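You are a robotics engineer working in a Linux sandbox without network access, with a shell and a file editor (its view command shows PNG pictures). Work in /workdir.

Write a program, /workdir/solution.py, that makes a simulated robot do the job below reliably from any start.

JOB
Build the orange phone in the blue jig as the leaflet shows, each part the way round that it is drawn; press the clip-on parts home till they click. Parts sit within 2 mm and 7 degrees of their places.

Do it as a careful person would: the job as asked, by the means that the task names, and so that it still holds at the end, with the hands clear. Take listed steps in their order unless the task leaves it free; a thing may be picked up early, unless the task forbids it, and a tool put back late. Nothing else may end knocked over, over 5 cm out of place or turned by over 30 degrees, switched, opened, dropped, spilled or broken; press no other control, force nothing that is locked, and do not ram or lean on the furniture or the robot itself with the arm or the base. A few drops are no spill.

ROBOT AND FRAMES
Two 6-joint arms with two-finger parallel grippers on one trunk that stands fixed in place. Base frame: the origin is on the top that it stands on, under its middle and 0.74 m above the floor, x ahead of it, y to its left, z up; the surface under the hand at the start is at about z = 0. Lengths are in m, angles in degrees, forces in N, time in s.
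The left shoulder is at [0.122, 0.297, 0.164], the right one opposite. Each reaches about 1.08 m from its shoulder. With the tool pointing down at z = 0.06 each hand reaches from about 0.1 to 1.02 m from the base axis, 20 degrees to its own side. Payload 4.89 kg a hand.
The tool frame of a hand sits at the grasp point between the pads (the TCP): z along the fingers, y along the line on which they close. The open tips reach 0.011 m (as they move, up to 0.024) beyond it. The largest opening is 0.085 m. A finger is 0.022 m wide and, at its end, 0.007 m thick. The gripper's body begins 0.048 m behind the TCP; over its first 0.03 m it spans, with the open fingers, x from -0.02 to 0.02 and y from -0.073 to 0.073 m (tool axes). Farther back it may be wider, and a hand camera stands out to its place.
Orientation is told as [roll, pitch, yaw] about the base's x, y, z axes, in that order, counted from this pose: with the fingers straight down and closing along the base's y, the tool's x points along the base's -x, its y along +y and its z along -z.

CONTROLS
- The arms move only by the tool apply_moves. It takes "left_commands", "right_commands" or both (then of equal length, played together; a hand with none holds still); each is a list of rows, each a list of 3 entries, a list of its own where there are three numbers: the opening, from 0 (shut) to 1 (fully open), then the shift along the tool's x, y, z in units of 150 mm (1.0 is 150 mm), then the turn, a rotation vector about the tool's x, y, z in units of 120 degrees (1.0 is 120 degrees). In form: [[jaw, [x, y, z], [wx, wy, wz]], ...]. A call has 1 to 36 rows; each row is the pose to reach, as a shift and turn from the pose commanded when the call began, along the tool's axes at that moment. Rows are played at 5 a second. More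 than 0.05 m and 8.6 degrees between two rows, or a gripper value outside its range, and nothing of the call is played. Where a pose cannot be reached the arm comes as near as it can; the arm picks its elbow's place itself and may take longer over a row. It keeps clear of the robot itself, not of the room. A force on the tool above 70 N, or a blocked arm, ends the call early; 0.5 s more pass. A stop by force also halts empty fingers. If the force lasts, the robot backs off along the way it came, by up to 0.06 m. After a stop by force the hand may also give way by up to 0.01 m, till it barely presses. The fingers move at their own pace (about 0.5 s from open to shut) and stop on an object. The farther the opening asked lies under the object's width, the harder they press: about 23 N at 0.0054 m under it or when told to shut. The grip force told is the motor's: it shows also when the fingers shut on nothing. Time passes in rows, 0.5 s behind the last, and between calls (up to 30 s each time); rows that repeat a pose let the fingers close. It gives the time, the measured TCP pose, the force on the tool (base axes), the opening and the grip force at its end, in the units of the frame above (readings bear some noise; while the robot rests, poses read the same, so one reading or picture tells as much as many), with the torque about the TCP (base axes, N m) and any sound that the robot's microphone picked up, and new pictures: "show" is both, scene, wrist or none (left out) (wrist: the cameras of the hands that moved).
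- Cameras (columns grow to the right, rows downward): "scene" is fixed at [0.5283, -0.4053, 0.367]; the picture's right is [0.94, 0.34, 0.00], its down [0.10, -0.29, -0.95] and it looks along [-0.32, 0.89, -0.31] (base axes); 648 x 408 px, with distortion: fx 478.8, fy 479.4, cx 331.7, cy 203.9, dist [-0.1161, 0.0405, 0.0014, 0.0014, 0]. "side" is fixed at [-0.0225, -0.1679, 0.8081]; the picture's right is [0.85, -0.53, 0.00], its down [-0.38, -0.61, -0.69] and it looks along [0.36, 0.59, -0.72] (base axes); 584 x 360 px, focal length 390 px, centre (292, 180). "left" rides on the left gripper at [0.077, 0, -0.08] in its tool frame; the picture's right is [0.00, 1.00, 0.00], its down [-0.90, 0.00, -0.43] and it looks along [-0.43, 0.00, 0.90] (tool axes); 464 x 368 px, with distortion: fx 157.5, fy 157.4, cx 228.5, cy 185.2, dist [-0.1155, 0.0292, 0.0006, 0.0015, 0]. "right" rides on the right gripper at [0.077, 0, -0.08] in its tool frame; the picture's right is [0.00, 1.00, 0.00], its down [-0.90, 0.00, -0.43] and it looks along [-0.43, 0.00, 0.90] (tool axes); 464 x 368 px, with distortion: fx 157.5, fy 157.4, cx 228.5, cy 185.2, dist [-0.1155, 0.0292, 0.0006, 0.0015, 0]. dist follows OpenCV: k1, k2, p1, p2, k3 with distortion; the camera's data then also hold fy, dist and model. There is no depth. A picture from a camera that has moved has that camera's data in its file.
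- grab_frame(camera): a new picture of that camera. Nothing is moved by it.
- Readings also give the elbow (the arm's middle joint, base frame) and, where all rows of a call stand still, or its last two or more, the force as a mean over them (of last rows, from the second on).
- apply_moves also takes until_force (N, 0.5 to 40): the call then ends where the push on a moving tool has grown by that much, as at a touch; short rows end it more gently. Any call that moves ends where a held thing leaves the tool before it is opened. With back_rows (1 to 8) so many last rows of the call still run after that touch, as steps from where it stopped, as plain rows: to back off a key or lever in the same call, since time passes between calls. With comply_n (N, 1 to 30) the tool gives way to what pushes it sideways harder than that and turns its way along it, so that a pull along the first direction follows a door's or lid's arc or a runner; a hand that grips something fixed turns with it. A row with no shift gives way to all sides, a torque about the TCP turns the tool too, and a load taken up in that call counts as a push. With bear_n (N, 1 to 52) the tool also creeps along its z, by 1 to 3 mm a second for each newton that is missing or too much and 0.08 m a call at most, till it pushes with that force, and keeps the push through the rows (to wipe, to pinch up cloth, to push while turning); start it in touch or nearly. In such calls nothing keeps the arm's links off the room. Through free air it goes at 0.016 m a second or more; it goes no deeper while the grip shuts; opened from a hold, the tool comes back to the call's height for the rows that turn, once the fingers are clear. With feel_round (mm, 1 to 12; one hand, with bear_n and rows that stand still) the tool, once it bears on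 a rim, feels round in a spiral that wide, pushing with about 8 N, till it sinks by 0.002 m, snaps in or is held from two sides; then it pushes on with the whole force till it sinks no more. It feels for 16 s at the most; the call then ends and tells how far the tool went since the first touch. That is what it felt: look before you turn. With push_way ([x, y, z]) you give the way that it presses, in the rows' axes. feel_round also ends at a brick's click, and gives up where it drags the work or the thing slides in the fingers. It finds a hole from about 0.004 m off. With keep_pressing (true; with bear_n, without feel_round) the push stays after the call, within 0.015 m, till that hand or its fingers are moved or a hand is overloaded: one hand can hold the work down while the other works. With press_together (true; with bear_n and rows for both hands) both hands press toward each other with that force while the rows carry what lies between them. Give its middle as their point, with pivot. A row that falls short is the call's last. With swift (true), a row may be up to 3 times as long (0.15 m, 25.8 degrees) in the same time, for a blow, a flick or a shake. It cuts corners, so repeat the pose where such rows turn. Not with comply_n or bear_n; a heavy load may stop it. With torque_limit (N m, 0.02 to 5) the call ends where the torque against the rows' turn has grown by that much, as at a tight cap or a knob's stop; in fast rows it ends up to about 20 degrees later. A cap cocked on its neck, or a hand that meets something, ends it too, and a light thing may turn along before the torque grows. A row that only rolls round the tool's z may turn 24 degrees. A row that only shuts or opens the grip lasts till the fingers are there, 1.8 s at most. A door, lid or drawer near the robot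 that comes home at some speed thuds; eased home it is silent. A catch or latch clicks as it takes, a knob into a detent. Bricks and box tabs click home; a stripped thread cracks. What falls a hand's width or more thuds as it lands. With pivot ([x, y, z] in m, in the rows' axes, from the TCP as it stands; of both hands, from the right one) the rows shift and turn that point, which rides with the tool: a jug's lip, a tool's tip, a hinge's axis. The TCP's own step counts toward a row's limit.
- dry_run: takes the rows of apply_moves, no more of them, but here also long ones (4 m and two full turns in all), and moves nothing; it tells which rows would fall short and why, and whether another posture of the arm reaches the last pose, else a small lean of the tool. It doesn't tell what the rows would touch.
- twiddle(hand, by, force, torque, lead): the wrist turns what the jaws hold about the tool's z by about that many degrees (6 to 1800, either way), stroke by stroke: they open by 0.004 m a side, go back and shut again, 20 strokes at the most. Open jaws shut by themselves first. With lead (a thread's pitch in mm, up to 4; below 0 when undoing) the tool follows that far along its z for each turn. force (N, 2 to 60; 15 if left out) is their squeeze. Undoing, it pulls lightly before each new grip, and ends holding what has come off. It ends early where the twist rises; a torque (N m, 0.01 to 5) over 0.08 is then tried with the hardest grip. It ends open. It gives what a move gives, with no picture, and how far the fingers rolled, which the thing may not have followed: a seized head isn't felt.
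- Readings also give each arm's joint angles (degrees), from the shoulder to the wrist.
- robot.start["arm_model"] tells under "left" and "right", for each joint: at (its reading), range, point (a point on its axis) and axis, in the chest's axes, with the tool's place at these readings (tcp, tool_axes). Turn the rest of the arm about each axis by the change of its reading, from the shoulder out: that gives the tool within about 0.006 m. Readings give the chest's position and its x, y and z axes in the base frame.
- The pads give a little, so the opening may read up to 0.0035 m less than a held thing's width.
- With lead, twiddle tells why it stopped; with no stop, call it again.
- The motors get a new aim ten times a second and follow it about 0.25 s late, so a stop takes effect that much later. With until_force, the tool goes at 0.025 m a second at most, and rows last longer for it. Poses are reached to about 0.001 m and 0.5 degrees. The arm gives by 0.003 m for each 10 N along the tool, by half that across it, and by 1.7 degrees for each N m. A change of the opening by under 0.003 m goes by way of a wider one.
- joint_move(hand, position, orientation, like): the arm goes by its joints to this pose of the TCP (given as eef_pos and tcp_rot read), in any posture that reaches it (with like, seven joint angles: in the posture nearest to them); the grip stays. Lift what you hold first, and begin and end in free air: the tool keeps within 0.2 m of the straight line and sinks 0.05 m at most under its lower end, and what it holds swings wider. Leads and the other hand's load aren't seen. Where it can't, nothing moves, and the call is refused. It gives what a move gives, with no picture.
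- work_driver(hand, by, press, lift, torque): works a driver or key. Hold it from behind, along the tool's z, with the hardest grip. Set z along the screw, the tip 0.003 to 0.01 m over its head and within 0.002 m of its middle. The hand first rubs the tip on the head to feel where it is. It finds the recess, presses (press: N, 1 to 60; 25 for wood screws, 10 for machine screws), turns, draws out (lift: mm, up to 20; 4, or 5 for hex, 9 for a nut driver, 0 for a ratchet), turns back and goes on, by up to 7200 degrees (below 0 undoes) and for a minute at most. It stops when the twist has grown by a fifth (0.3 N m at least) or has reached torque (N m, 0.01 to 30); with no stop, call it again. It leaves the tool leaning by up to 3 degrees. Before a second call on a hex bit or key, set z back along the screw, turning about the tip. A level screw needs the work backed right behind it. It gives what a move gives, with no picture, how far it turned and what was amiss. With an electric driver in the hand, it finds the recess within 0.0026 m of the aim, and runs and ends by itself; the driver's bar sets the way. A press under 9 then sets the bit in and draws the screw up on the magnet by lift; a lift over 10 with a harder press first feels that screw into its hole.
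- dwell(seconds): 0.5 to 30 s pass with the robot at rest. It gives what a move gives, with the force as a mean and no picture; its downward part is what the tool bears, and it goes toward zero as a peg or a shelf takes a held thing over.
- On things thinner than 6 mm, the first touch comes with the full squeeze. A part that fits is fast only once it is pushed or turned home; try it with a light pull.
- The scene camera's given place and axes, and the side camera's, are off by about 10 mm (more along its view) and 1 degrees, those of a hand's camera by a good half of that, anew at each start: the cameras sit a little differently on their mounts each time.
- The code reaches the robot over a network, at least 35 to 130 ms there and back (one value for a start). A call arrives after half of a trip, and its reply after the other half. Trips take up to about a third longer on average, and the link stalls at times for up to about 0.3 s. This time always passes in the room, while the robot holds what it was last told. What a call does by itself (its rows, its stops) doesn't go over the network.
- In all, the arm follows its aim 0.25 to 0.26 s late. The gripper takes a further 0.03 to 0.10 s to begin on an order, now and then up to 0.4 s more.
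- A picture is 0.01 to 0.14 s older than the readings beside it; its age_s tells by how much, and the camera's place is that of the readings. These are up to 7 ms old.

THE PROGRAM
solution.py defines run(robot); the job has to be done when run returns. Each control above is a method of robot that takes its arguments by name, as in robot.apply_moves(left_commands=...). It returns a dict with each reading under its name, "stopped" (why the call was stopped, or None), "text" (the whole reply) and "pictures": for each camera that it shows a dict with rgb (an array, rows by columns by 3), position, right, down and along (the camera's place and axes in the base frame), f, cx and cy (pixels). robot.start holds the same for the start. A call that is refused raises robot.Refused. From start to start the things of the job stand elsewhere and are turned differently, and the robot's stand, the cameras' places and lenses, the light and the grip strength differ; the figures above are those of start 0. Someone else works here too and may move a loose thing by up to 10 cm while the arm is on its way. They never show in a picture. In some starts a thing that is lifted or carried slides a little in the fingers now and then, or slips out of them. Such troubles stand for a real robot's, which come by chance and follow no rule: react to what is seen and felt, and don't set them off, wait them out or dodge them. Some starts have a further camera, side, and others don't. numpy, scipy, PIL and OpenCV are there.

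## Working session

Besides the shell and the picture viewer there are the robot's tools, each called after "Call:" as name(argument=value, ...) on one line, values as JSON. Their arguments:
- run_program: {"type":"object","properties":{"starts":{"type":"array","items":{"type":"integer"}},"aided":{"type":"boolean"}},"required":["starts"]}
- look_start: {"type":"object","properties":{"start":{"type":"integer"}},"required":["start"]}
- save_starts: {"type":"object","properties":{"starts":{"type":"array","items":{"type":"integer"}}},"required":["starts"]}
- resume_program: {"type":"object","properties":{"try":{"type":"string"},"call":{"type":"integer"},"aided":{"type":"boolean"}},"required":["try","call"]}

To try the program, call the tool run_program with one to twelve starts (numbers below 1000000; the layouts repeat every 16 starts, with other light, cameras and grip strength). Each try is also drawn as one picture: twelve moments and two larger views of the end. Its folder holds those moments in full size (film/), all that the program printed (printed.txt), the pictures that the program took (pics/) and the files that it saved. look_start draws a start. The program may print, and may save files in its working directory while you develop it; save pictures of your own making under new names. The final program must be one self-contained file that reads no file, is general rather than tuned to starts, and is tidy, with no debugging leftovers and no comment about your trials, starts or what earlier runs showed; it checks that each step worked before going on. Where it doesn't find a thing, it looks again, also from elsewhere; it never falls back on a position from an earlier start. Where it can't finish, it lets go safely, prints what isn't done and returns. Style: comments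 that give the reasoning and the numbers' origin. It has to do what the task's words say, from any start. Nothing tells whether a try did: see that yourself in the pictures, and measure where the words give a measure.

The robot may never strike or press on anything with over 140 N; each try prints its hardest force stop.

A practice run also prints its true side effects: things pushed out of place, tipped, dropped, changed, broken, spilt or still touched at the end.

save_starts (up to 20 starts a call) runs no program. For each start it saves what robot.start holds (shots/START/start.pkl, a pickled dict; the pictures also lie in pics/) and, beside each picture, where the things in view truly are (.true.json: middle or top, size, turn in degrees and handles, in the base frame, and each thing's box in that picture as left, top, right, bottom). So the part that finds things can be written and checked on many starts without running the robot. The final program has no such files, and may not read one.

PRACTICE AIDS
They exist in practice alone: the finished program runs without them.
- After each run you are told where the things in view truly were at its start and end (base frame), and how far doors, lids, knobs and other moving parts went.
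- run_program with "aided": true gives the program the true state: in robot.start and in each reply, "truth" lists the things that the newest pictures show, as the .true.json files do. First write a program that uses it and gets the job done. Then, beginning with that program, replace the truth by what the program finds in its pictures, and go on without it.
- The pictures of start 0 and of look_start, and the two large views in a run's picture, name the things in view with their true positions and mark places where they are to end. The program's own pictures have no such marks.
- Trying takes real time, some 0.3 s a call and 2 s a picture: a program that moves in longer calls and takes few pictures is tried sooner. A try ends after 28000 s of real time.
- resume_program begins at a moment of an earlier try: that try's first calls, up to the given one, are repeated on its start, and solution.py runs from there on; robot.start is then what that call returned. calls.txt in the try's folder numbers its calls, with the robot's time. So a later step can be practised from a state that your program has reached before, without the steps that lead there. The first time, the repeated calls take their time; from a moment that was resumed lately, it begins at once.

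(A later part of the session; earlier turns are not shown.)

```bash
cd /workdir && cat src/38_search.py src/40_kin.py
```

```text
# ----------------------------------------------------------------------------------------------
# Searching pictures for a shape
# ----------------------------------------------------------------------------------------------
SEARCH_LEVEL = 0.012        # about the middle between the tops of parts on the bench and on pedestals
TRAY = np.array([133, 144, 127], np.float32)
GRAIN = 10                  # the variance that the pictures' grain leaves in a cell


def templates(shape, paints, symmetry, step, pixel):
    """For each yaw: the shape's colours from straight above, the ground's share, and a window round it."""
    half = int(shape.reach / step) + 4
    shares = shape.draw(np.array([0, 0, 1.0]), np.zeros(2), (2 * half + 1,) * 2, step)
    # From one yaw to the next the far corner moves by about two cells.
    yaws = np.linspace(0, symmetry, max(1, round(np.radians(symmetry) * shape.reach / step / 2)), endpoint=False)
    for paint in paints:
        layers = blur(np.dstack([shares @ paint @ COLOUR_AXES, 1 - shares[..., 0], shape.lettered(shares)]), 0.8)
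        layers[..., 1:3] = blur(layers[..., 1:3], 0.7 * pixel / step)     # the cameras smear hue more than brightness
        for yaw in yaws:
            turned = cv2.warpAffine(layers, cv2.getRotationMatrix2D((half, half), yaw, 1), layers.shape[:2])
            cover, text = turned[..., 3], turned[..., 4]
            shade = 1 - 0.4 * blur(cover, 0.004 / step)     # a soft shadow lies round each thing
            yield yaw, turned[..., :3].transpose(2, 0, 1), (1 - cover) * shade, np.minimum(1, 3 * blur(cover, 1.5)) - 0.9 * text


def strangeness(ground):
    """Squared distance of colours (first axis) from those of bench, tray or both, in light or shade."""
    usual = np.array([BENCH, TRAY]) @ COLOUR_AXES
    amounts = np.tensordot(np.linalg.pinv(usual.T), ground, 1)
    light = amounts.sum(0)
    tray = np.clip(amounts[1] / np.maximum(light, 0.1), -0.2, 1.1)
    return ((ground - np.clip(light, 0.55, 1.5) * np.tensordot(usual.T, [1 - tray, tray], 1)) ** 2).sum(0)


def search(view, shape, symmetry, near=None, count=2, any_ground=False):
    """The places in a view that look most like the shape lying face up: (score, point, yaw) each.

    The score is the share of the contrast in the window that the shape explains, given the best ground
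    colour and brightness. The points lie at SEARCH_LEVEL.
    """
    eye = view.camera.p
    height = eye[2] - SEARCH_LEVEL
    step = max(0.9 * height / view.focal[0], np.ptp(shape.points[:, :2], axis=0).min() / (10 if near is None else 16))
    # The search goes out to 45 degrees from the vertical, or 0.025 m round a given point.
    size = cv2.getOptimalDFTSize(2 * int(((height if near is None else 0.025) + shape.reach) / step) + 9)
    centre = Frame([*(eye if near is None else near)[:2], SEARCH_LEVEL])
    fine = 1 if step < 1.5 * height / view.focal[0] else 3
    image, valid = view.plan(centre, (fine * size,) * 2, step / fine)
    image = blur(cv2.resize(image, (size, size), interpolation=cv2.INTER_AREA), 0.5) @ COLOUR_AXES
    valid = cv2.resize(valid.astype(np.float32), (size, size), interpolation=cv2.INTER_AREA)
    image, power, valid = [rfft2(layers) for layers in (image.transpose(2, 0, 1), (image ** 2).sum(-1), valid)]

    def summed(spectrum):
        """For each place of the template's corner, the sum over the template."""
        return irfft2(spectrum, (size, size))[..., :size - len(window) + 1, :size - len(window) + 1]

    best = best_yaw = 0
    paints = shape.paints[:1] if near is None else shape.paints
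    for yaw, paint, ground, window in templates(shape, paints, symmetry, step, height / view.focal[0]):
        area, bare = window.sum(), np.sum(ground ** 2 * window)
        overlap = np.tensordot(paint, ground * window, 2)[:, None, None] / bare
        paint = paint - ground * overlap
        kernels = rfft2(np.array([*paint * window, ground * window / bare, window]), (size, size)).conj()
        along, round_it = summed((image * kernels[:3]).sum(0)), summed(image * kernels[3])
        norm, total = np.sum(paint ** 2 * window), summed(power * kernels[4])
        gain = np.clip(along / norm, *BRIGHTNESS)
        miss = total - bare * (round_it ** 2).sum(0) - 2 * gain * along + gain ** 2 * norm
        miss += 0 if any_ground else bare * strangeness(round_it - gain * overlap)
        contrast = total - (summed(image * kernels[4]) ** 2).sum(0) / area
        score = 1 - (miss + GRAIN * area) / (contrast + GRAIN * area)
        score[summed(valid * kernels[4]) < 0.9 * area] = 0
        best, best_yaw = np.maximum(best, score), np.where(score > best, yaw, best_yaw)
    found = []
    for _ in range(count):
        cell = np.unravel_index(best.argmax(), best.shape)
        if best[cell] > 0:
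            found.append((best[cell], centre([*(np.array(cell) - (len(best) - 1) / 2) * step, 0]), best_yaw[cell]))
        cv2.circle(best, (int(cell[1]), int(cell[0])), len(window) // 2, 0, -1)
    return found


# ----------------------------------------------------------------------------------------------
# The arms' geometry, and paths that keep them clear of the room and of each other
# ----------------------------------------------------------------------------------------------
# Link sizes are those of robot.start["arm_model"]; the right arm mirrors the left one in y.
SHOULDER = np.array([0.06, 0.42, 0.164])
UPPER_ARM, FOREARM, WRIST_LINK, TOOL_LENGTH = 0.425, 0.392, 0.100, 0.242
UPPER_OFFSET, FOREARM_OFFSET, TOOL_OFFSET = 0.138, 0.007, 0.134
SIDE = {"left": 1.0, "right": -1.0}
OTHER = {"left": "right", "right": "left"}
DOWN = np.diag([-1.0, 1.0, -1.0])                 # the tool's axes at roll = pitch = yaw = 0
CAMERA_ON_TOOL = np.array([0.077, 0.0, -0.08])
MARGIN = 0.008                                    # least gap between the arm's hull and anything else
SHY = 0.014                                       # the robot itself refuses to come nearer to its own body


def hand_hull(opening, load=()):
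    """Balls (x, y, z, radius; tool axes) that cover a hand and what it holds."""
    # Toward its own body the robot reckons with the open linkage at any opening, as dry_run tells.
    reckoned = [[0, s * 0.07, -0.056, 0.02] for s in BOTH]
    body = [[0, 0, -0.135, 0.042], [0, 0, -0.10, 0.042], [0, 0, -0.065, 0.033], [0, 0.04, -0.08, 0.027],
            [0, -0.04, -0.08, 0.027], [0.08, 0, -0.092, 0.022], [0.055, 0, -0.105, 0.015], [-0.052, 0, -0.095, 0.025]]
    # The linkage spans 0.073 m a side when open and about 0.055 m when shut.
    finger, knuckle = opening / 2 + 0.005, 0.033 + 0.2 * opening
    fingers = [[0, s * y, z, r] for s in BOTH
               for y, z, r in ((finger, 0.005, 0.013), (finger + 0.006, -0.022, 0.018), (knuckle, -0.052, 0.023))]
    return np.array([*reckoned, *body, *fingers, *load])


def chain(points, radius, count):
    """Balls along the straight line between two points."""
    a, b = np.array(points, float)
    return [[*(a + t * (b - a)), radius] for t in np.linspace(0, 1, count)]


# The mast between the arms as the fixed cameras show it: foot, plate, leaning pole and head.
MAST_BALLS = np.array(
    chain([(0, 0, 0.02), (0, 0, 0.06)], 0.055, 2) + chain([(-0.10, 0, 0.095), (0.072, 0, 0.095)], 0.028, 8)
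    + chain([(0, 0, 0.11), (-0.16, 0, 0.75)], 0.02, 30) + chain([(-0.16, 0, 0.78), (-0.16, 0, 0.9)], 0.025, 4)
    + chain([(-0.13, -0.11, 0.9), (-0.13, 0.11, 0.9)], 0.06, 5))


def tool_frame(p, yaw, lean=(0, 0, 0)):
    """The tool at p pointing down with this yaw, then leaned by a rotation vector in its own axes."""
    return Frame(p, turn_z(yaw) @ DOWN @ turn_by(lean))


def posture(side, tools, hull=()):
    """Inverse kinematics of one arm, elbow up, for a list of tool frames.

    Returns the balls that cover the arm (poses x balls x 4), how many degrees are left to the
    nearest joint limit (below 0: out of reach), and heading and roll of the first and last joint.
    """
    mirror = np.array([1.0, SIDE[side], 1.0])
    p = np.array([t.p for t in tools]) * mirror
    R = np.array([t.R for t in tools]) * mirror[:, None] * mirror
    axis = R[:, :, 2]
    wrist = p - TOOL_LENGTH * axis
    out = wrist[:, :2] - SHOULDER[:2]
    distance = np.linalg.norm(out, axis=1)
    heading = np.arctan2(out[:, 1], out[:, 0]) + np.arcsin(np.minimum(1, TOOL_OFFSET / distance))
    ahead = np.stack([np.cos(heading), np.sin(heading), 0 * heading], 1)
    outward = np.stack([-np.sin(heading), np.cos(heading), 0 * heading], 1)
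    link = unit(np.cross(axis, outward))
    hub = wrist - WRIST_LINK * link
    reach, rise = np.sum((hub - SHOULDER) * ahead, 1), hub[:, 2] - SHOULDER[2]
    cosine = (reach ** 2 + rise ** 2 - UPPER_ARM ** 2 - FOREARM ** 2) / (2 * UPPER_ARM * FOREARM)
    bend = np.arccos(np.clip(cosine, -1, 1))
    lift = np.arctan2(reach, rise) - np.arctan2(FOREARM * np.sin(bend), UPPER_ARM + FOREARM * np.cos(bend))
    roll = np.degrees(np.arctan2(np.sum(axis * np.cross(link, R[:, :, 0]), 1), -np.sum(link * R[:, :, 0], 1)))
    # Bent by under 12 degrees the elbow is too near to stretched; past 159 the wrist nears the upper arm.
    slack = np.min([np.degrees(bend) - 12, 158.5 - np.degrees(bend), 174 - abs(roll),
                    165 - abs(np.degrees(heading)), 1000 * (distance - TOOL_OFFSET - 0.02)], 0)

    elbow = SHOULDER + UPPER_ARM * (np.sin(lift)[:, None] * ahead + np.cos(lift)[:, None] * [0, 0, 1])
    shoulder = SHOULDER + 0 * p
    fore = hub + (TOOL_OFFSET - FOREARM_OFFSET) * outward
    tubes = [(shoulder - [0, 0, 0.13], shoulder + [0, 0, 0.01], 0.068, 3),
             (shoulder - 0.07 * outward, shoulder - 0.158 * outward, 0.062, 3),
             (shoulder - UPPER_OFFSET * outward, elbow - UPPER_OFFSET * outward, 0.054, 11),
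             (elbow - 0.158 * outward, elbow, 0.062, 4),
             (elbow - FOREARM_OFFSET * outward, fore, 0.044, 11),
             (fore + 0.02 * outward, hub, 0.044, 5),
             (hub - 0.02 * link, wrist, 0.044, 4),
             (wrist - 0.02 * axis, wrist + 0.08 * axis, 0.044, 4)]
    balls = [np.c_[a + t * (b - a), np.full(len(p), r)] for a, b, r, n in tubes for t in np.linspace(0, 1, n)]
    balls += [np.c_[p + R @ ball[:3], np.full(len(p), ball[3])] for ball in hull]
    return np.stack(balls, 1) * [*mirror, 1], slack, np.degrees(heading), roll


# Among an arm's balls: its base, base to upper arm, wrist and hand, the linkage as the robot reckons it.
BASE, TRUNK, HAND, RECKONED = slice(0, 3), slice(0, 17), slice(37, None), slice(45, 47)


def ball_gap(a, b):
    """Least gap between two sets of balls, for each pose of the first."""
    squares = sum((a[..., :, None, axis] - b[..., None, :, axis]) ** 2 for axis in range(3))
    return (np.sqrt(squares) - a[..., :, None, 3] - b[..., None, :, 3]).min((-1, -2))


class Room:
    """What stands in the arms' way: convex solids, each a list of planes (outward normal, offset)."""

    def __init__(self):
        self.solids = {}

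    def put(self, name, frame, planes):
        normals = unit(np.array([n for n, _ in planes], float)) @ frame.R.T
        points = frame([point for _, point in planes])
        self.solids[name] = (normals, np.sum(normals * points, 1))

    def hides(self, eye, point):
        """Whether a solid stands between the eye and the point, or round the point."""
        ray = np.linspace(eye, point, 30)
        return any(np.all(ray @ normals.T < offsets - 0.01, 1).any() for normals, offsets in self.solids.values())

    def gap(self, balls):
        moving = np.delete(balls, np.r_[BASE, RECKONED], 1)
        gap = np.minimum(ball_gap(moving, MAST_BALLS), ball_gap(balls[:, HAND], balls[:, TRUNK]) - SHY)
        for normals, offsets in self.solids.values():
            outside = (moving[..., :3] @ normals.T - offsets).max(-1) - moving[..., 3]
            gap = np.minimum(gap, outside.min(1))
        return gap


def lean_of(tool):
    """The tool's lean, as tool_frame takes it."""
    tilt = np.cross([0, 0, -1], tool.R[:, 2])
    return np.degrees(np.arcsin(np.linalg.norm(tilt))) * tool.R.T @ tilt / (np.linalg.norm(tilt) + 1e-12)


def blend(side, start, goal, swing):
    """Tool frames from start to goal, at most 0.01 m and 2 degrees apart.

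    The tool goes straight, or with swing in an arc round the shoulder. It turns the way that keeps
    the last joint within its range.
    """
    _, _, heading, roll = posture(side, [start, goal])
    leans = [lean_of(start), lean_of(goal)]
    yaw = SIDE[side] * (heading + roll)
    yaw += wrap(np.array([yaw_of(t.R @ turn_by(-lean) @ DOWN) for t, lean in zip((start, goal), leans)]) - yaw)
    centre = SHOULDER[:2] * [1, SIDE[side]]
    ends = [complex(*(t.p[:2] - centre)) for t in (start, goal)]
    sweep = np.angle(ends[1] / ends[0])
    length = np.linalg.norm(goal.p - start.p) + swing * 0.5 * abs(sweep) * max(map(abs, ends))
    turn = abs(yaw[1] - yaw[0]) + np.linalg.norm(leans[1] - leans[0])
    frames = []
    for t in np.linspace(0, 1, 2 + int(max(length / 0.01, turn / 2))):
        p = start.p + t * (goal.p - start.p)
        if swing:
            z = ends[0] * np.exp(1j * sweep * t) * (1 + t * (abs(ends[1] / ends[0]) - 1))
            p[:2] = centre + [z.real, z.imag]
        frames.append(tool_frame(p, yaw[0] + t * (yaw[1] - yaw[0]), leans[0] + t * (leans[1] - leans[0])))
    return frames


def polar_tool(side, heading, reach, z, roll=0.0):
    """The upright tool for a heading of the first joint, a reach along it and a roll of the last."""
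    c, s = np.cos(np.radians(heading)), np.sin(np.radians(heading))
    x, y = SHOULDER[0] + reach * c + TOOL_OFFSET * s, SHOULDER[1] + reach * s - TOOL_OFFSET * c
    return tool_frame([x, SIDE[side] * y, z], SIDE[side] * (heading + roll))


def clearance(room, side, tools, hull, other=None):
    """For each tool frame the arm's least gap to the room and the other arm; -1 where out of reach."""
    balls, slack, _, _ = posture(side, tools, hull)
    gap = room.gap(balls)
    if other is not None:
        gap = np.minimum(gap, ball_gap(balls[:, BASE.stop:], other) - SHY)
    return np.where(slack < 0, -1.0, gap)


def find_path(room, side, start, goal, hull, other):
    """A clear path as a list of tool frames, or None. It may be as tight as its own ends are."""
    ends = clearance(room, side, [start, goal], hull, other)
    if ends[1] < 0:
        return None

    def leg(a, b):
        for swing in (False, True):
            frames = blend(side, a, b, swing)
            checked = frames[::-2]
            # Away from its ends the path keeps 0.02 m, since the arm lags and cuts corners.
            needed = np.min([np.full(len(checked), 0.02)] + [
                gap - 0.002 + 0.1 * np.maximum(0, np.linalg.norm([f.p - end.p for f in checked], axis=1) - 0.035)
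                for gap, end in zip(np.maximum(ends, -0.05), (start, goal))], 0)
            if np.all(clearance(room, side, checked, hull, other) >= needed):
                return frames
        return None

    direct = leg(start, goal)
    if direct:
        return direct
    _, _, heading, roll = posture(side, [start, goal])
    low, lean = min(start.p[2], goal.p[2]), Frame(R=turn_by((lean_of(start) + lean_of(goal)) / 2))
    stops = [polar_tool(side, h, r, z, q) @ lean
             for h in np.linspace(heading.min() - 15, heading.max() + 15, 7) for r in (0.25, 0.35, 0.45, 0.55, 0.65)
             for z in (low, low + 0.1, 0.35, 0.5) for q in {roll[0], roll[1], roll.mean()}]
    stops += [end.shifted([dx, 0, dz]) for end in (start, goal) for dx in (0, -0.08) for dz in (0.05, 0.15, 0.3)]
    stops = [s for s, gap in zip(stops, clearance(room, side, stops, hull, other)) if gap > 0.02]
    stops.sort(key=lambda s: np.linalg.norm(s.p - start.p) + np.linalg.norm(s.p - goal.p))
    outward, inward = [], []
    for stop in stops[:80]:
        first, last = leg(start, stop), leg(stop, goal)
        if first and last:
            return first + last[1:]
        outward += [first] * bool(first)
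        inward += [last] * bool(last)
    for first in outward[::max(1, len(outward) // 8)]:
        for last in inward[::max(1, len(inward) // 8)]:
            middle = leg(first[-1], last[0])
            if middle:
                return first + middle[1:] + last[1:]
    return None
```

```bash
cd /workdir && cat src/50_rig.py src/60_grips.py
```

```text
# ----------------------------------------------------------------------------------------------
# Moving the hands
# ----------------------------------------------------------------------------------------------
FULL_OPENING = 0.085
TRAVEL_HEIGHT = 0.08    # of the TCP: the tips and what hangs from them then clear the jig and the trays
LEEWAY = 0.014          # empty fingers may be that much lower
BRISK, GENTLE = 0.2, 0.1    # m/s, with empty fingers and with a part in them
SCATTER = 0.0045        # the arm stops about 0.001 m from its aim, and hardly ever this far
GIVE = 0.0003           # the arm gives by this many m for each N along the tool


class Hand:
    """One arm with its gripper and camera. Lengths are in m and in the base frame."""

    def __init__(self, rig, side):
        self.rig, self.side = rig, side
        self.mount = Mount()
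        self.jaw = min(rig.reply[side + "_gripper_width"], FULL_OPENING)      # the opening asked for
        self.bias = np.zeros(3)
        self.aim = self.tool                                                  # the pose commanded
        self.load = []                                                        # balls round what it holds
        # The two arms' readings differ by about 1 mm, so each keeps its own measure of bench and phone.
        self.bench, self.phone = 0.0, None

    def reading(self, name):
        return self.rig.reply[f"{self.side}_{name}"]

    @property
    def other(self):
        return self.rig.hands[OTHER[self.side]]

    @property
    def opening(self):
        return self.reading("gripper_width")

    @property
    def tool(self):
        turn = Rotation.from_euler("xyz", self.reading("tcp_rot"), degrees=True).as_matrix()
        return Frame(self.reading("eef_pos") + self.bias, turn @ DOWN)

    @property
    def force(self):
        return np.array(self.rig.reply.get(self.side + "_mean force", self.reading("force")))

    @property
    def hull(self):
        return hand_hull(max(self.opening, self.jaw), self.load)

    @property
    def balls(self):
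        return posture(self.side, [self.tool], self.hull)[0][0]

    def take_in(self, picture):
        """The view of a picture taken at rest. Parts are measured by the camera's stated place, so the
        TCP reading, which is up to some mm off that, is shifted to agree with it."""
        view = View(picture, self.mount, self.side, self.opening)
        miss = view.tool.p - self.tool.p
        miss *= 1.0 if np.linalg.norm(miss) > 0.6 * MM else 0.5
        self.bias, self.aim = self.bias + miss, self.aim.shifted(miss)
        return view

    def look(self):
        self.hold(show="wrist")
        return self.take_in(self.rig.reply["pictures"][self.side])

    def play(self, steps, **options):
        """One call of apply_moves; steps are frames relative to the pose commanded at its start."""
        rows = [[self.jaw / FULL_OPENING, np.round(s.p / 0.15, 7).tolist(), np.round(turn_of(s.R) / 120, 7).tolist()]
                for s in steps]
        self.rig.reply = self.rig.robot.apply_moves(**{self.side + "_commands": rows}, **options)
        for line in self.rig.reply["text"].splitlines():
            self.rig.sounds += line.replace(",", " ").split()[1:] if line.startswith("heard:") else []
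        return self.rig.reply["stopped"]

    def hold(self, rows=1, **options):
        return self.play([Frame()] * rows, **options)

    def rows(self, tools, **options):
        """Moves through these tool frames. The arm stops a little off what is commanded, anew at each
        move, so the commanded pose is kept track of and only drawn slowly toward the readings."""
        back = self.aim.inverse()
        stopped = self.play([back @ tool for tool in tools], **options)
        miss = offset(self.tool, tools[-1])
        lost = stopped or np.linalg.norm(miss[:3]) > SCATTER or np.linalg.norm(miss[3:]) > 0.02
        self.aim = self.tool if lost else nudged(tools[-1], 0.3 * miss)
        return stopped

    def settle(self, goal, within, turn=0.35):
        """Asks for a pose again and again until the arm happens to stop near enough to it.

        within: mm along the pads, across them and in height; turn: degrees.
        """
        axes = np.array([np.cross(goal.R[:, 1], UP), goal.R[:, 1], UP])
        for attempt in range(60):
            miss, slack = offset(self.tool, goal), 1 + attempt / 25
            square = np.degrees(np.abs(miss[3:]).max()) <= turn * slack
            if square and np.all(np.abs(axes @ miss[:3]) <= np.multiply(within, MM * slack)):
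                return
            if self.force[2] > 6 or self.rows([Frame(goal.p, self.aim.R if square else goal.R)]):
                break
        raise Trouble(f"the {self.side} hand does not come to rest at {goal.p.round(3)}")

    def bear(self, force, rows):
        """Creeps straight down until it pushes with this force. Rows that stand still keep it on its line."""
        stopped = self.hold(rows, bear_n=force, push_way=(-self.aim.R[2]).tolist())
        self.aim = self.tool.shifted([0, 0, -self.force[2] * GIVE])
        return stopped

    def lower(self, goal, way=UP):
        """The last stretch down to a tool frame, slowly and ready to stop at a touch.

        Returns the frame to work at: the goal, or just over a floor that came a little early.
        """
        stopped = self.rows([goal.shifted(0.005 * way), goal], until_force=5)
        miss = self.tool.p - goal.p
        if stopped:
            self.aim = goal.shifted(miss @ way * way)       # after a touch the commanded pose stays on its line
        if np.linalg.norm(miss) > SCATTER or stopped and miss @ way > 1.2 * MM:
            raise Trouble(f"the {self.side} hand {'met something' if stopped else 'stays'} {np.linalg.norm(miss) / MM:.0f} mm short")
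        return self.aim.shifted(0.5 * MM * way) if stopped else goal

    def rise(self, height, way=UP):
        start = self.aim
        return self.rows([start.shifted(part * height * way) for part in (0.15, 0.5, 1)])

    def follow(self, path):
        """Runs along a path from blend or find_path, easing in and out."""
        tools, last = [], path[0]
        for index, tool in enumerate(path[1:], 1):
            # Path frames are 0.01 m and 2 degrees apart; rows may be 0.05 m and 8.6 degrees.
            limit = min((GENTLE if self.load else BRISK) / 5, 0.015 * (1 + len(tools)), 0.01 + 0.005 * (len(path) - index))
            if (index == len(path) - 1 or np.linalg.norm(path[index + 1].p - last.p) > limit
                    or np.linalg.norm(turn_of(last.R.T @ path[index + 1].R)) > 7.2):
                tools.append(tool)
                last = tool
        while tools:
            chunk, tools = tools[:22], tools[22:]
            stopped = self.rows(chunk)
            if stopped:
                # It backs off along the way it came, so that it does not go on leaning on what it met.
                reached = np.argmin([np.linalg.norm(offset(tool, self.tool) * [1, 1, 1, 0.3, 0.3, 0.3]) for tool in path])
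                if reached and "held thing" not in stopped:
                    self.rows(path[:reached][:-6:-1])
                raise Trouble(f"the {self.side} arm was stopped on its way: {stopped}")
            miss = self.tool.inverse() @ chunk[-1]
            if np.linalg.norm(miss.p) > 0.008 or np.linalg.norm(turn_of(miss.R)) > 1.3:
                raise Trouble(f"the {self.side} arm fell short of {chunk[-1].p.round(3)}")

    def room_for(self, tools, opening=None):
        """For each tool frame the gap to the room and to the other arm's base, which cannot make way."""
        hull = self.hull if opening is None else hand_hull(opening)
        return clearance(self.rig.room, self.side, tools, hull, self.other.balls[BASE])

    def path_to(self, goal):
        return find_path(self.rig.room, self.side, self.tool, goal, self.hull, self.other.balls)

    def go(self, goal, then=()):
        """Goes to a tool frame by a clear path. The other arm makes way for it, and for the frames to come."""
        wanted = posture(self.side, [goal, *then], self.hull)[0]
        path = ball_gap(wanted, self.other.balls[BASE.stop:]).min() > SHY + MARGIN and self.path_to(goal)
        if not path:
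            free_run = find_path(self.rig.room, self.side, self.tool, goal, self.hull, self.other.balls[BASE])
            if not free_run:
                raise Trouble(f"no clear way for the {self.side} arm to {goal.p.round(3)}")
            for park in self.other.parks(wanted, posture(self.side, free_run[::-5], self.hull)[0])[:12]:
                path = self.other.path_to(park) and find_path(
                    self.rig.room, self.side, self.tool, goal, self.hull, posture(self.other.side, [park], self.other.hull)[0][0])
                if path:
                    self.other.follow(self.other.path_to(park))
                    break
            else:
                raise Trouble(f"the {self.other.side} arm cannot make way for the other")
        self.follow(path)

    def travel(self, goal, then=()):
        """Goes from one low place to another, by way of the travel height unless they are near each other."""
        start = self.tool
        if np.linalg.norm(goal.p - start.p) > 0.09 or np.linalg.norm(turn_of(start.R.T @ goal.R)) > 15:
            for end in (start, goal):
                if end.p[2] < TRAVEL_HEIGHT - LEEWAY - MM:
                    self.go(end.shifted((TRAVEL_HEIGHT - end.p[2]) * UP), [goal, *then])
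        self.go(goal, then)

    def vantages(self, point, distance, way=UP, yaw=None):
        """Tool frames from which the camera sees a point from about this way and distance: (cost, frame),
        cheapest first. The tool turns little, or to the yaw given."""
        start = (self.tool.yaw + 180) if yaw is None else yaw
        ways = [way, UP] + [turn_z(a) @ [np.sin(b), 0, np.cos(b)] for a in range(0, 360, 45) for b in (0.35, 0.65)]
        camera, options = (STATED_CAMERA @ self.mount.error).p, []
        for turn in range(-180, 180, 30):
            for lean in (0, 20, -20):
                axes = tool_frame([0, 0, 0], start + turn, (0, lean, 0)).R
                for other in ways:
                    x, y, z = -other @ axes
                    tool = Frame(point + distance * other - axes @ camera, axes)
                    # The point must lie between the fingertips and the picture's edge.
                    if -0.5 < x / z < 0.25 and abs(y / z) < 0.7:
                        tool.p[2] = max(tool.p[2], TRAVEL_HEIGHT - LEEWAY * (not self.load))
                        cost = 6 * np.linalg.norm(other - way) + abs(lean) / 20 + abs(turn) / (90 if yaw is None else 30)
                        options.append((cost, tool))
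        options.sort(key=lambda option: option[0])
        for first in range(0, len(options), 12):
            batch = options[first:first + 12]
            yield from (option for option, gap in zip(batch, self.room_for([tool for _, tool in batch])) if gap > MARGIN)

    def parks(self, *others):
        """Tool frames in which this arm is out of the other's way, best first.

        others: the other arm's balls in the poses that it has to reach, and in those that it may pass.
        """
        roll = np.clip(posture(self.side, [self.tool])[3][0], -90, 90)
        parks = [polar_tool(self.side, heading, reach, z, roll) for heading in range(-120, 106, 15)
                 for reach in (0.22, 0.32, 0.45) for z in (0.3, 0.45, 0.62)]
        parks = [park for park, gap in zip(parks, clearance(self.rig.room, self.side, parks, self.hull)) if gap > 0.025]
        gaps = np.array([[ball_gap(balls, own[BASE.stop:]).min() for balls in others]
                         for own in posture(self.side, parks, self.hull)[0]])
        costs = 0.02 * np.linalg.norm([park.p - self.tool.p for park in parks], axis=1) - np.minimum(gaps, 0.12).mean(1)
        return [parks[index] for index in np.argsort(costs) if gaps[index, 0] > SHY + MARGIN]

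    def set_jaw(self, opening):
        self.jaw = float(np.clip(opening, 0, FULL_OPENING))
        self.hold()


class Rig:
    """The robot, its latest reply and what is known of the room."""

    def __init__(self, robot):
        self.robot, self.reply, self.room, self.sounds = robot, robot.start, Room(), []
        self.hands = {side: Hand(self, side) for side in SIDE}

    @property
    def clicked(self):
        """Whether a clip has snapped in, and not popped out again."""
        return [sound for sound in self.sounds if sound in ("snap", "pop")][-1:] == ["snap"]

    def look_at(self, point, distance, way=UP, yaw=None, hands=None):
        """A view of a point, by the hand that gets the best one with the least ado; None if none can."""
        offers = []
        for hand in hands or self.hands.values():
            for cost, tool in islice(hand.vantages(np.asarray(point), distance, way, yaw), 3):
                offers.append((cost + 2 * np.linalg.norm(tool.p - hand.tool.p), hand, tool))
        for _, hand, tool in sorted(offers, key=lambda offer: offer[0]):
            try:
                hand.travel(tool)
                return hand.look()
            except Trouble as trouble:
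                print(f"  looking from elsewhere: {trouble}")
        return None



# ----------------------------------------------------------------------------------------------
# Where the fingers can go
# ----------------------------------------------------------------------------------------------
FINGER_HALF_WIDTH, FINGER_THICKNESS = 0.011, 0.007
PLAY, RELEASE = 0.004, 0.0015       # between each open pad and the part: in the open, and among other parts
# Leaning about the closing line keeps the wrist off the bases, the mast and the walls.
LEANS = (0, 12, -12, 22, -22, 32, -32, 42, -42)
# With under 2 mm of a side between them, the tips ride over its top; from 3.6 mm on they hold well.
DEPTHS = np.array([2.4, 2.8, 3.6, 6]) * MM
SKIM = 0.6 * MM                     # the tips stay this far over what a part lies on


def nip_frame(point, closing, lean, opening):
    """The tool that closes along this direction (degrees), with the fingertips' lowest edge at the point.

    Upright, that is the middle of their ends; leaned, it is their lower corner.
    """
    return tool_frame(point, closing - 90, (0, lean, 0)) @ Frame([FINGER_HALF_WIDTH * np.sign(lean), 0, -fingertip(opening)])


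@cache
def finger_points(opening, thickness):
    """Points (tool axes) on the ends and narrow faces of the fingers.

    The fingers are taken 0.8 mm larger all round, since the arm stops about that far from its aim.
    """
    edge = FINGER_HALF_WIDTH + 0.8 * MM
    x, back = np.array([(x, 0) for x in np.linspace(-edge, edge, 33)] + [(s * edge, z * MM) for s in BOTH for z in range(1, 12)]).T
    across = opening / 2 + np.linspace(0, thickness + 0.8 * MM, 14)
    return np.stack(np.broadcast_arrays(x, np.r_[across, -across][:, None], fingertip(opening) - back), -1).reshape(-1, 3)


class Relief:
    """Heights of the jig and of what is built in it, in the frame's axes."""

    STEP, SIZE = 0.25 * MM, np.array([900, 560])

    def __init__(self, parts):
        self.heights = np.full(self.SIZE, -JIG_PAD * MM, np.float32)
        # The fingers may land on the frame and the boards, but should keep off the other parts: those count 0.8 mm higher.
        placed = [(JIG, Frame([0, 0, -JIG_PAD * MM]))]
        placed += [(part.shape, part.place.shifted((0 if part.thin else 0.8 * MM) * UP)) for part in parts]
        for top in sorted((pose(top) for shape, pose in placed for top, _, _ in shape.solids), key=lambda ring: ring[0, 2]):
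            cv2.fillConvexPoly(self.heights, self.cells(top)[:, ::-1], float(top[0, 2]))

    def cells(self, points):
        return np.clip(points[:, :2] / self.STEP + self.SIZE / 2, 0, self.SIZE - 1).round().astype(np.int32)

    def headroom(self, points):
        return np.min(points[:, 2] - self.heights[tuple(self.cells(points).T)])


class Grip:
    """A way to hold a part: the fingertips' lowest edge is at a point of it, as nip_frame takes it.

    tool: the tool in the part's axes. under: how far the tips reach below the part's foot. Grips of one
    kind differ only by some mm. by_feel: the tips have to be pressed on what the part lies on.
    """

    def __init__(self, point, closing, lean, width, kind, weakness, by_feel=False):
        self.tool, self.closing, self.width, self.under = nip_frame(point, closing, lean, width), closing, width, -point[2]
        self.kind, self.weakness, self.by_feel = (closing, lean, kind), weakness, by_feel
        self.short, self.cost = 0.0, weakness

    def lack(self, relief, pose, play, thickness=FINGER_THICKNESS):
        """How far too low the fingers are for what is round the part at this pose (frame's axes)."""
        return max(0.0, -relief.headroom((pose @ self.tool)(finger_points(self.width, thickness + play))))


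def all_grips(part, leans=LEANS):
    """The grips by a part's sides and by its handles."""
    found, depths = [], {*DEPTHS, np.clip(part.sides[2] - SKIM, DEPTHS[0], 9 * MM)}
    square = part.shape is LINK_STRIP       # its two plugs lie at opposite ends of the pads
    for closing in (0, 90, 180, 270):
        width = part.sides[closing // 90 % 2]
        for lean in leans[:1 if square else None] if width < FULL_OPENING - 2 * PLAY else []:
            # The pads have to cover a small part's middle; the frame and the cover can be held off it.
            shifts = [0] if square else [0, 1.5, -1.5] if lean else [*range(-10, 11)]
            shifts += [-50, -39, -31, -20, 20, 31, 39, 50] if part.shape.reach > 0.06 else []
            for along, depth in product(shifts, depths):
                # Along the tool's x: the finger's middle, or its low corner 2.5 mm past the part's middle.
                point = turn_z(closing + 90) @ [(along - 2.5 * np.sign(lean)) * MM, 0, part.sides[2] - depth]
                weakness = 0.04 * (abs(along) + abs(lean)) + 0.4 * bool(lean) - (min(depth, DEPTHS[2]) + 0.15 * depth) / MM
                found.append(Grip(point, closing, lean, width, round(along / 11), weakness))
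    for (*point, width, closing), turn in product(part.handles, (0, 180)):
        found.append(Grip(np.array(point) * MM, closing + turn, 0, width * MM, tuple(point), 0.04 * np.hypot(*point[:2]), True))
    return found


def seating_grips(part, relief):
    """All grips, cheapest first by their cost for setting the part in.

    short: how far above its seat the part still is when the fingers meet walls or neighbours.
    """
    grips = all_grips(part)
    for grip in grips:
        grip.short = grip.lack(relief, part.place, RELEASE)
    # Let go within the 2 mm of a pocket's walls, a part is guided to its seat; from higher up it tumbles.
    guided = max(2 * MM, min(grip.short for grip in grips if not grip.by_feel) + 1.5 * MM)
    for grip in grips:
        grip.cost += (0.6 * grip.short + 3 * max(0, grip.short - guided)) / MM
        # A finger that meets a neighbour only with its outer 2 mm wedges in beside it, and lifts the board out.
        grip.cost += 6 * (grip.lack(relief, part.place, 0) > grip.lack(relief, part.place, 0, FINGER_THICKNESS - 2.8 * MM) + 0.8 * MM)
    return sorted(grips, key=lambda grip: grip.cost)


def press_tools(part, spot, relief):
    """Tool frames (phone's axes) that put the shut fingertips on a spot of the seated part, clear of
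    its neighbours, with a cost each."""
    points, found = finger_points(0.0, FINGER_THICKNESS), []
    for closing in (0, 90, 180, 270):
        for lean in LEANS[:-2]:
            options = []
            for x in (0,) if lean else (0, 3, -3, 6, -6, 9, -9):
                for y in (0, 2, -2, 4, -4):
                    tool = part.place @ nip_frame(spot + turn_z(closing + 90) @ [x * MM, y * MM, 0], closing, lean, 0.0)
                    short = max(0.0, -relief.headroom(tool(points)))
                    options.append((3 * short / MM + 0.05 * np.hypot(x, 2 * y) + 0.02 * abs(lean) + 0.3 * bool(lean), tool))
            found.append(min(options, key=lambda option: option[0]))
    return found
```

```bash
cd /workdir && cat src/70_find.py
```

```text
# ----------------------------------------------------------------------------------------------
# Finding the jig and the parts
# ----------------------------------------------------------------------------------------------
CLOSE = 0.135                   # the nearest view that keeps the fingertips 0.04 m over the bench
DOUBTFUL, SURE = 0.3, 0.62      # a look-alike explains up to half of a close view, the right part more
TRAY_TOP, PEDESTAL_TOP = 5.8 * MM, 12.8 * MM        # over the bench, by touch


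def agreement(compared):
    return np.mean([c.explained for c in compared])


def merit(compared):
    return (agreement(compared) + np.mean([c.likeness for c in compared])) / 2


def measure(views, part, point, yaw, levels):
    """How well the views agree with a part, and its pose.

    The first view shows it at this point (on SEARCH_LEVEL) with about this yaw. Pictures tell a small
    part's height only to a few mm, so it is put on one of the levels (height, head start) that it can
    lie on, unless it clearly fits better askew or higher up.
    """
    shape, eye = part.shape, views[0].camera.p
    turn, softs = "Z" * bool(part.symmetry), SOFTS if part.long else SOFTS[1:]
    tries = []
    for foot, head_start in levels:
        top = eye + (point - eye) * (eye[2] - foot - shape.level) / (eye[2] - point[2])
        for flip in (0, 180) if part.symmetry == 360 else (0,):
            pose, compared = fit(views, shape, Frame(top - shape.level * UP, turn_z(yaw + flip)), "xy" + turn, softs)
            tries.append((merit(compared) + head_start, pose, compared))
    _, pose, compared = max(tries, key=lambda result: result[0])
    # A long part may lie with one end on the edge of a tray or of the jig.
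    for free, gain in (("xyz" + turn, 0.08), ("xyzXYZ", 0.03))[:1 + part.long]:
        loose, also = fit(views, shape, pose, free, softs)
        if merit(also) > merit(compared) + gain and (loose.tilt > 1.5 or loose.p[2] > pose.p[2] + 1.5 * MM):
            pose, compared = loose, also
    return agreement(compared), pose


def on_level(pose):
    return np.array([*pose.p[:2], SEARCH_LEVEL])


def covers(shape, centre, yaw, point):
    """Whether the point lies on a shape with this centre and yaw, or within 3 mm of it."""
    return np.all(np.abs((point - centre) @ turn_z(yaw))[:2] < np.abs(shape.points[:, :2]).max(0) + 3 * MM)


def jig_marks(view, jig):
    """How clearly the red arrow and the white lettering lie where they do on a jig with this pose.

    Either may have a part on it. The camera may still sit 0.01 m off, hence the wide windows.
    """
    image, _ = view.plan(jig.shifted(JIG.level * UP), (200, 128), MM)
    arrow = np.percentile(tint(image[:24, 52:76])[..., 0], 95)
    across = np.log(image[55:145, :32, 0] + 4).mean(0)
    lettering = np.max(across[6:-6] - np.maximum(across[:-12], across[12:]))
    return max(arrow, 0) + max(lettering, 0)


class Finder:
    """Knows the bench from the hand cameras' pictures."""

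    def __init__(self, rig):
        self.rig = rig
        self.overview = [hand.take_in(rig.reply["pictures"][side]) for side, hand in rig.hands.items()]
        self.side_wall, self.back_wall, self.leaflet = survey_room(rig.room, self.overview, 0.018)
        self.jig, self.leads, self.known, self.wanted = None, {}, {}, list(PARTS)

    def survey(self, spacing=0.19, shift=0.0):
        """Views of the whole bench, from the side wall to 1.1 m from it; beyond that lies another job."""
        columns = self.side_wall - np.arange(0.13 + shift, 1.1, spacing)
        rows = np.arange(0.15 + shift / 2, self.back_wall - 0.05, spacing)
        views = []
        for point in [np.array([x, y, 0]) for i, y in enumerate(columns) for x in rows[::(-1) ** i]]:
            x, y, _ = self.leaflet.inverse()(point)
            if x < 0 or abs(y) > 0.21:
                views.append(self.rig.look_at(point, 1.25 * spacing))
        return [view for view in views if view]

    def hits(self, views, shape, symmetry):
        """Where the views show something like the shape, the likeliest first: (score, point, yaw)."""
        found = []
        for view in views:
            for score, point, yaw in search(view, shape, symmetry, count=4):
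                # Slanted views show the sides too, which the search does not draw.
                score -= 0.15 * (np.linalg.norm((point - view.camera.p)[:2]) / view.camera.p[2]) ** 2
                if score > 0.1 and self.side_wall - point[1] < 1.15 and not self.rig.room.hides(view.camera.p, point):
                    found.append((score, point, yaw))
        found.sort(key=lambda hit: -hit[0])
        return [hit for i, hit in enumerate(found) if all(np.linalg.norm(hit[1] - other[1]) > 0.02 for other in found[:i])]

    def sort_out(self, views):
        """For each part still wanted, the places to look for it. A place goes first to the part most like it;
        large parts have a head start, since a mark on one can look like a small part."""
        hits = [(hit, part) for part in self.wanted for hit in self.hits(views, part.shape, part.symmetry)
                if not covers(FRAME, self.jig.p, self.jig.yaw, hit[1])]
        taken, leads = {}, {part: [] for part in self.wanted}
        for (score, point, yaw), part in sorted(hits, key=lambda entry: -entry[0][0] - 6 * entry[1].shape.reach):
            if part not in taken and not any(covers(other.shape, *place, point) for other, place in taken.items()):
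                taken[part] = (point, yaw)
                leads[part].insert(0, (point, yaw))
            elif score > 0.25:
                leads[part].append((point, yaw))
        return leads

    def start(self):
        """Finds the jig, then each hand measures the bench's height, its camera's mount and the jig's place."""
        for shift in (0.0, 0.09):
            self.overview += self.survey(shift=shift)
            for _, point, _ in self.hits(self.overview, JIG, 360)[:2]:
                if self.jig_near(point):
                    for hand in self.rig.hands.values():
                        self.touch_pad(hand)
                        self.calibrate(hand)
                    self.side_wall, self.back_wall, self.leaflet = survey_room(self.rig.room, self.overview, 0.01)
                    self.leads = self.sort_out(self.overview[2:])
                    return
        raise Trouble("the jig is not to be seen")

    def jig_near(self, point):
        """Whether a closer view shows the jig near this point, and which way round it lies."""
        view = self.rig.look_at(point, 0.2)
        for score, point, yaw in self.hits([view], JIG, 360)[:1] if view else []:
            ends = [Frame([*point[:2], 0], turn_z(yaw + turn)) for turn in (0, 180)]
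            marks = [jig_marks(view, end) for end in ends]
            print(f"  jig {score:.2f} ends", np.round(marks, 2))  #D
            if score > 0.35 and abs(marks[0] - marks[1]) > 0.3:
                self.jig = ends[int(np.argmax(marks))]
        return self.jig is not None

    def touch_pad(self, hand):
        """The bench's height as this arm reads it, by a light touch on the jig's pad."""
        hand.jaw = 0.0
        tools = [self.jig @ nip_frame([x, 0, JIG_PAD * MM + 0.008], closing, 0, 0.0)
                 for x in (0, 0.04, -0.04) for closing in (0, 90, 180, 270)]
        tools = [tool for tool, gap in zip(tools, hand.room_for(tools)) if gap > MARGIN]
        for tool in sorted(tools, key=lambda tool: abs(wrap(tool.yaw - hand.tool.yaw)))[:3]:
            try:
                hand.travel(tool.shifted(0.02 * UP))
                hand.look()
                hand.go(tool)
            except Trouble as trouble:
                print(f"  touching elsewhere: {trouble}")
                continue
            hand.bear(2, 20)
            hand.bear(3, 4)
            bench = hand.tool.p[2] - fingertip(0) - JIG_PAD * MM
            print(f"  {hand.side} touch {bench / MM:.2f} {hand.force}")  #D
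            hand.rise(0.02)
            if abs(bench) < 3 * MM:     # the robot stands on the bench, so anything else was not the pad
                hand.bench = bench
                return

    def calibrate(self, hand):
        """Turning the hand between views of the jig tells the camera's offset from the jig's."""
        views = []
        for distances in ((0.15, 0.19), (0.21, 0.17)):
            for index, roll in enumerate((-150, -90, -30, 30, 90, 150)):
                yaw = SIDE[hand.side] * (posture(hand.side, [tool_frame(self.jig.p, 0)])[2][0] + roll)
                point = self.jig([(-0.04, 0.04, 0)[index % 3], 0, 0.01])
                view = self.rig.look_at(point, distances[index % 2], yaw=yaw, hands=[hand])
                views += [view] if view else []
            if len(views) >= 3:
                pose, explained = calibrate(views, JIG, Frame([*self.jig.p[:2], hand.bench], self.jig.R))
                print(f"  {hand.side} mount", (hand.mount.error.p / MM).round(2), turn_of(hand.mount.error.R).round(2), (pose.p / MM).round(2), round(pose.yaw, 2), np.round(explained, 2))  #D
                if np.median(explained) > 0.4:      # a good fit explains about 0.6
                    self.jig, hand.phone, hand.mount.known = pose, pose.shifted(JIG_PAD * MM * UP), True
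                    return
                hand.mount.error = Frame()
        print(f"  the {hand.side} hand gets no good views of the jig, and is left out")

    def whereabouts(self, part, last_seen):
        """Places to look for a part, ever more widely: (point, yaw). Places known to hold another are left out."""
        def open_leads(leads):
            others = [other for other in self.wanted if other is not part]
            return (lead for lead in leads if not any(
                covers(other.shape, *self.known[other], lead[0]) for other in others if other in self.known))

        leads = list(open_leads([lead for lead in (last_seen, self.known.get(part)) if lead] + self.leads[part][:4]))
        first = 1 if last_seen else 2
        yield from open_leads(leads[:first])
        if leads:
            # It may have been moved by 0.1 m. The fingers hide one side, so the hand turns and looks again.
            views = [self.rig.look_at(leads[0][0], 0.21)]
            if views[0]:
                views.append(self.rig.look_at(leads[0][0], 0.21, yaw=views[0].tool.yaw, hands=[self.rig.hands[views[0].side]]))
            yield from open_leads(self.sort_out([view for view in views if view])[part][:2])
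        yield from open_leads(leads[first:])
        for spacing, shift in ((0.19, 0.09), (0.14, 0.0)):
            self.overview = self.survey(spacing, shift)
            self.leads = self.sort_out(self.overview)
            yield from open_leads(self.leads[part][:4])

    def levels(self, hand, part, point):
        """The heights at which a part's foot can be at this point, each with its head start in the choice."""
        if covers(FRAME, self.jig.p, self.jig.yaw, point):
            return [(hand.phone.p[2] + part.place.p[2] + rise * MM, 0) for rise in (0, 2, 4, 7)]
        if covers(JIG, self.jig.p, self.jig.yaw, point):
            return [(hand.bench + JIG.level, 0)]
        # Taken too high, a part is only missed; taken too low, the pads hold its pedestal and lift the tray.
        return [(hand.bench, 0), (hand.bench + TRAY_TOP, 0), (hand.bench + PEDESTAL_TOP - part.shape.sag, 0.05)]

    def match(self, hand, views, part, point):
        """How well the part fits what two close views show near the point, and its pose there."""
        on_jig, best = covers(JIG, self.jig.p, self.jig.yaw, point), (0.0, None)
        for pair in (views, views[::-1]):
            for score, found, yaw in search(pair[0], part.shape, part.symmetry, point, 1, on_jig):
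                if score > 0.22 and best[0] < SURE and not self.rig.room.hides(pair[0].camera.p, found):
                    best = max(best, measure(pair, part, found, yaw, self.levels(hand, part, found)), key=lambda result: result[0])
        return best

    def inspect(self, hand, part, point):
        """The part's pose and the view of it from above, if close views show it near this point."""
        distance = CLOSE + 0.4 * part.shape.reach
        above = self.rig.look_at(point, distance, hands=[hand])
        if not above:
            raise Trouble(f"the {hand.side} hand gets no view of {point.round(3)}")
        # A second view from 30 degrees to the side gives the height, and is free of the metals' glare.
        ray = unit(above.camera.p - point)
        aside = above.tool.R[:, 1] * (-1 if ray @ above.tool.R[:, 1] > 0 else 1)
        views = [above, self.rig.look_at(point, distance, unit(ray + 0.58 * aside), hands=[hand]) or above]
        agreed, pose = self.match(hand, views, part, point)
        print(f"  {hand.side} seen", pose and (pose.p / MM).round(1), pose and f"{pose.yaw:.1f} tilt {pose.tilt:.1f} agreed {agreed:.2f}")  #D
        if agreed < DOUBTFUL:
            return None
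        # It may be a look-alike or, unless it stands on a pedestal, a mark on a larger part.
        stands = abs(pose.p[2] - hand.bench - PEDESTAL_TOP + part.shape.sag) < 0.2 * MM
        for other in self.wanted:
            larger = other.long and not part.long and not stands
            if other is not part and (larger or agreed < SURE):
                better, there = self.match(hand, views, other, on_level(pose))
                if better > min(agreed, 0.5 if larger else 1) and covers(other.shape, there.p, there.yaw, pose.p):
                    print(f"  that is the {other.name} {better:.2f}")  #D
                    self.known[other] = (on_level(there), there.yaw)
                    return None
        return pose, above

    def bare_spots(self, hand, radius):
        """Places with nothing but bench within this radius, as a fresh view confirms; near the jig first."""
        step, size, middle = 0.005, (121, 161), Frame([0.4, self.jig.p[1], hand.bench])
        green, seen = bench_maps(self.overview, middle, size, step)
        room = step * cv2.distanceTransform(np.pad(green > 0.7 * seen, 1).astype(np.uint8), cv2.DIST_L2, 3)[1:-1, 1:-1]
        spots = [middle([*(cell - np.array(size) // 2) * step, 0]) for cell in np.argwhere(room > radius)]
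        # An upright tool has the most freedom from 0.33 m off both shoulders on.
        spots.sort(key=lambda spot: np.linalg.norm(spot - self.jig.p) + 5 * sum(
            max(0, 0.33 - np.linalg.norm(spot[:2] - SHOULDER[:2] * [1, side])) for side in BOTH))
        for _ in range(4):
            view = spots and self.rig.look_at(spots[0], CLOSE + radius, hands=[hand])
            if view:
                green, seen = bench_maps([view], Frame(spots[0]), (25, 25), radius / 15)
                if green.sum() > 0.97 * seen.sum():
                    yield spots[0]
            spots = [spot for spot in spots if np.linalg.norm(spot - spots[0]) > 0.06]
```

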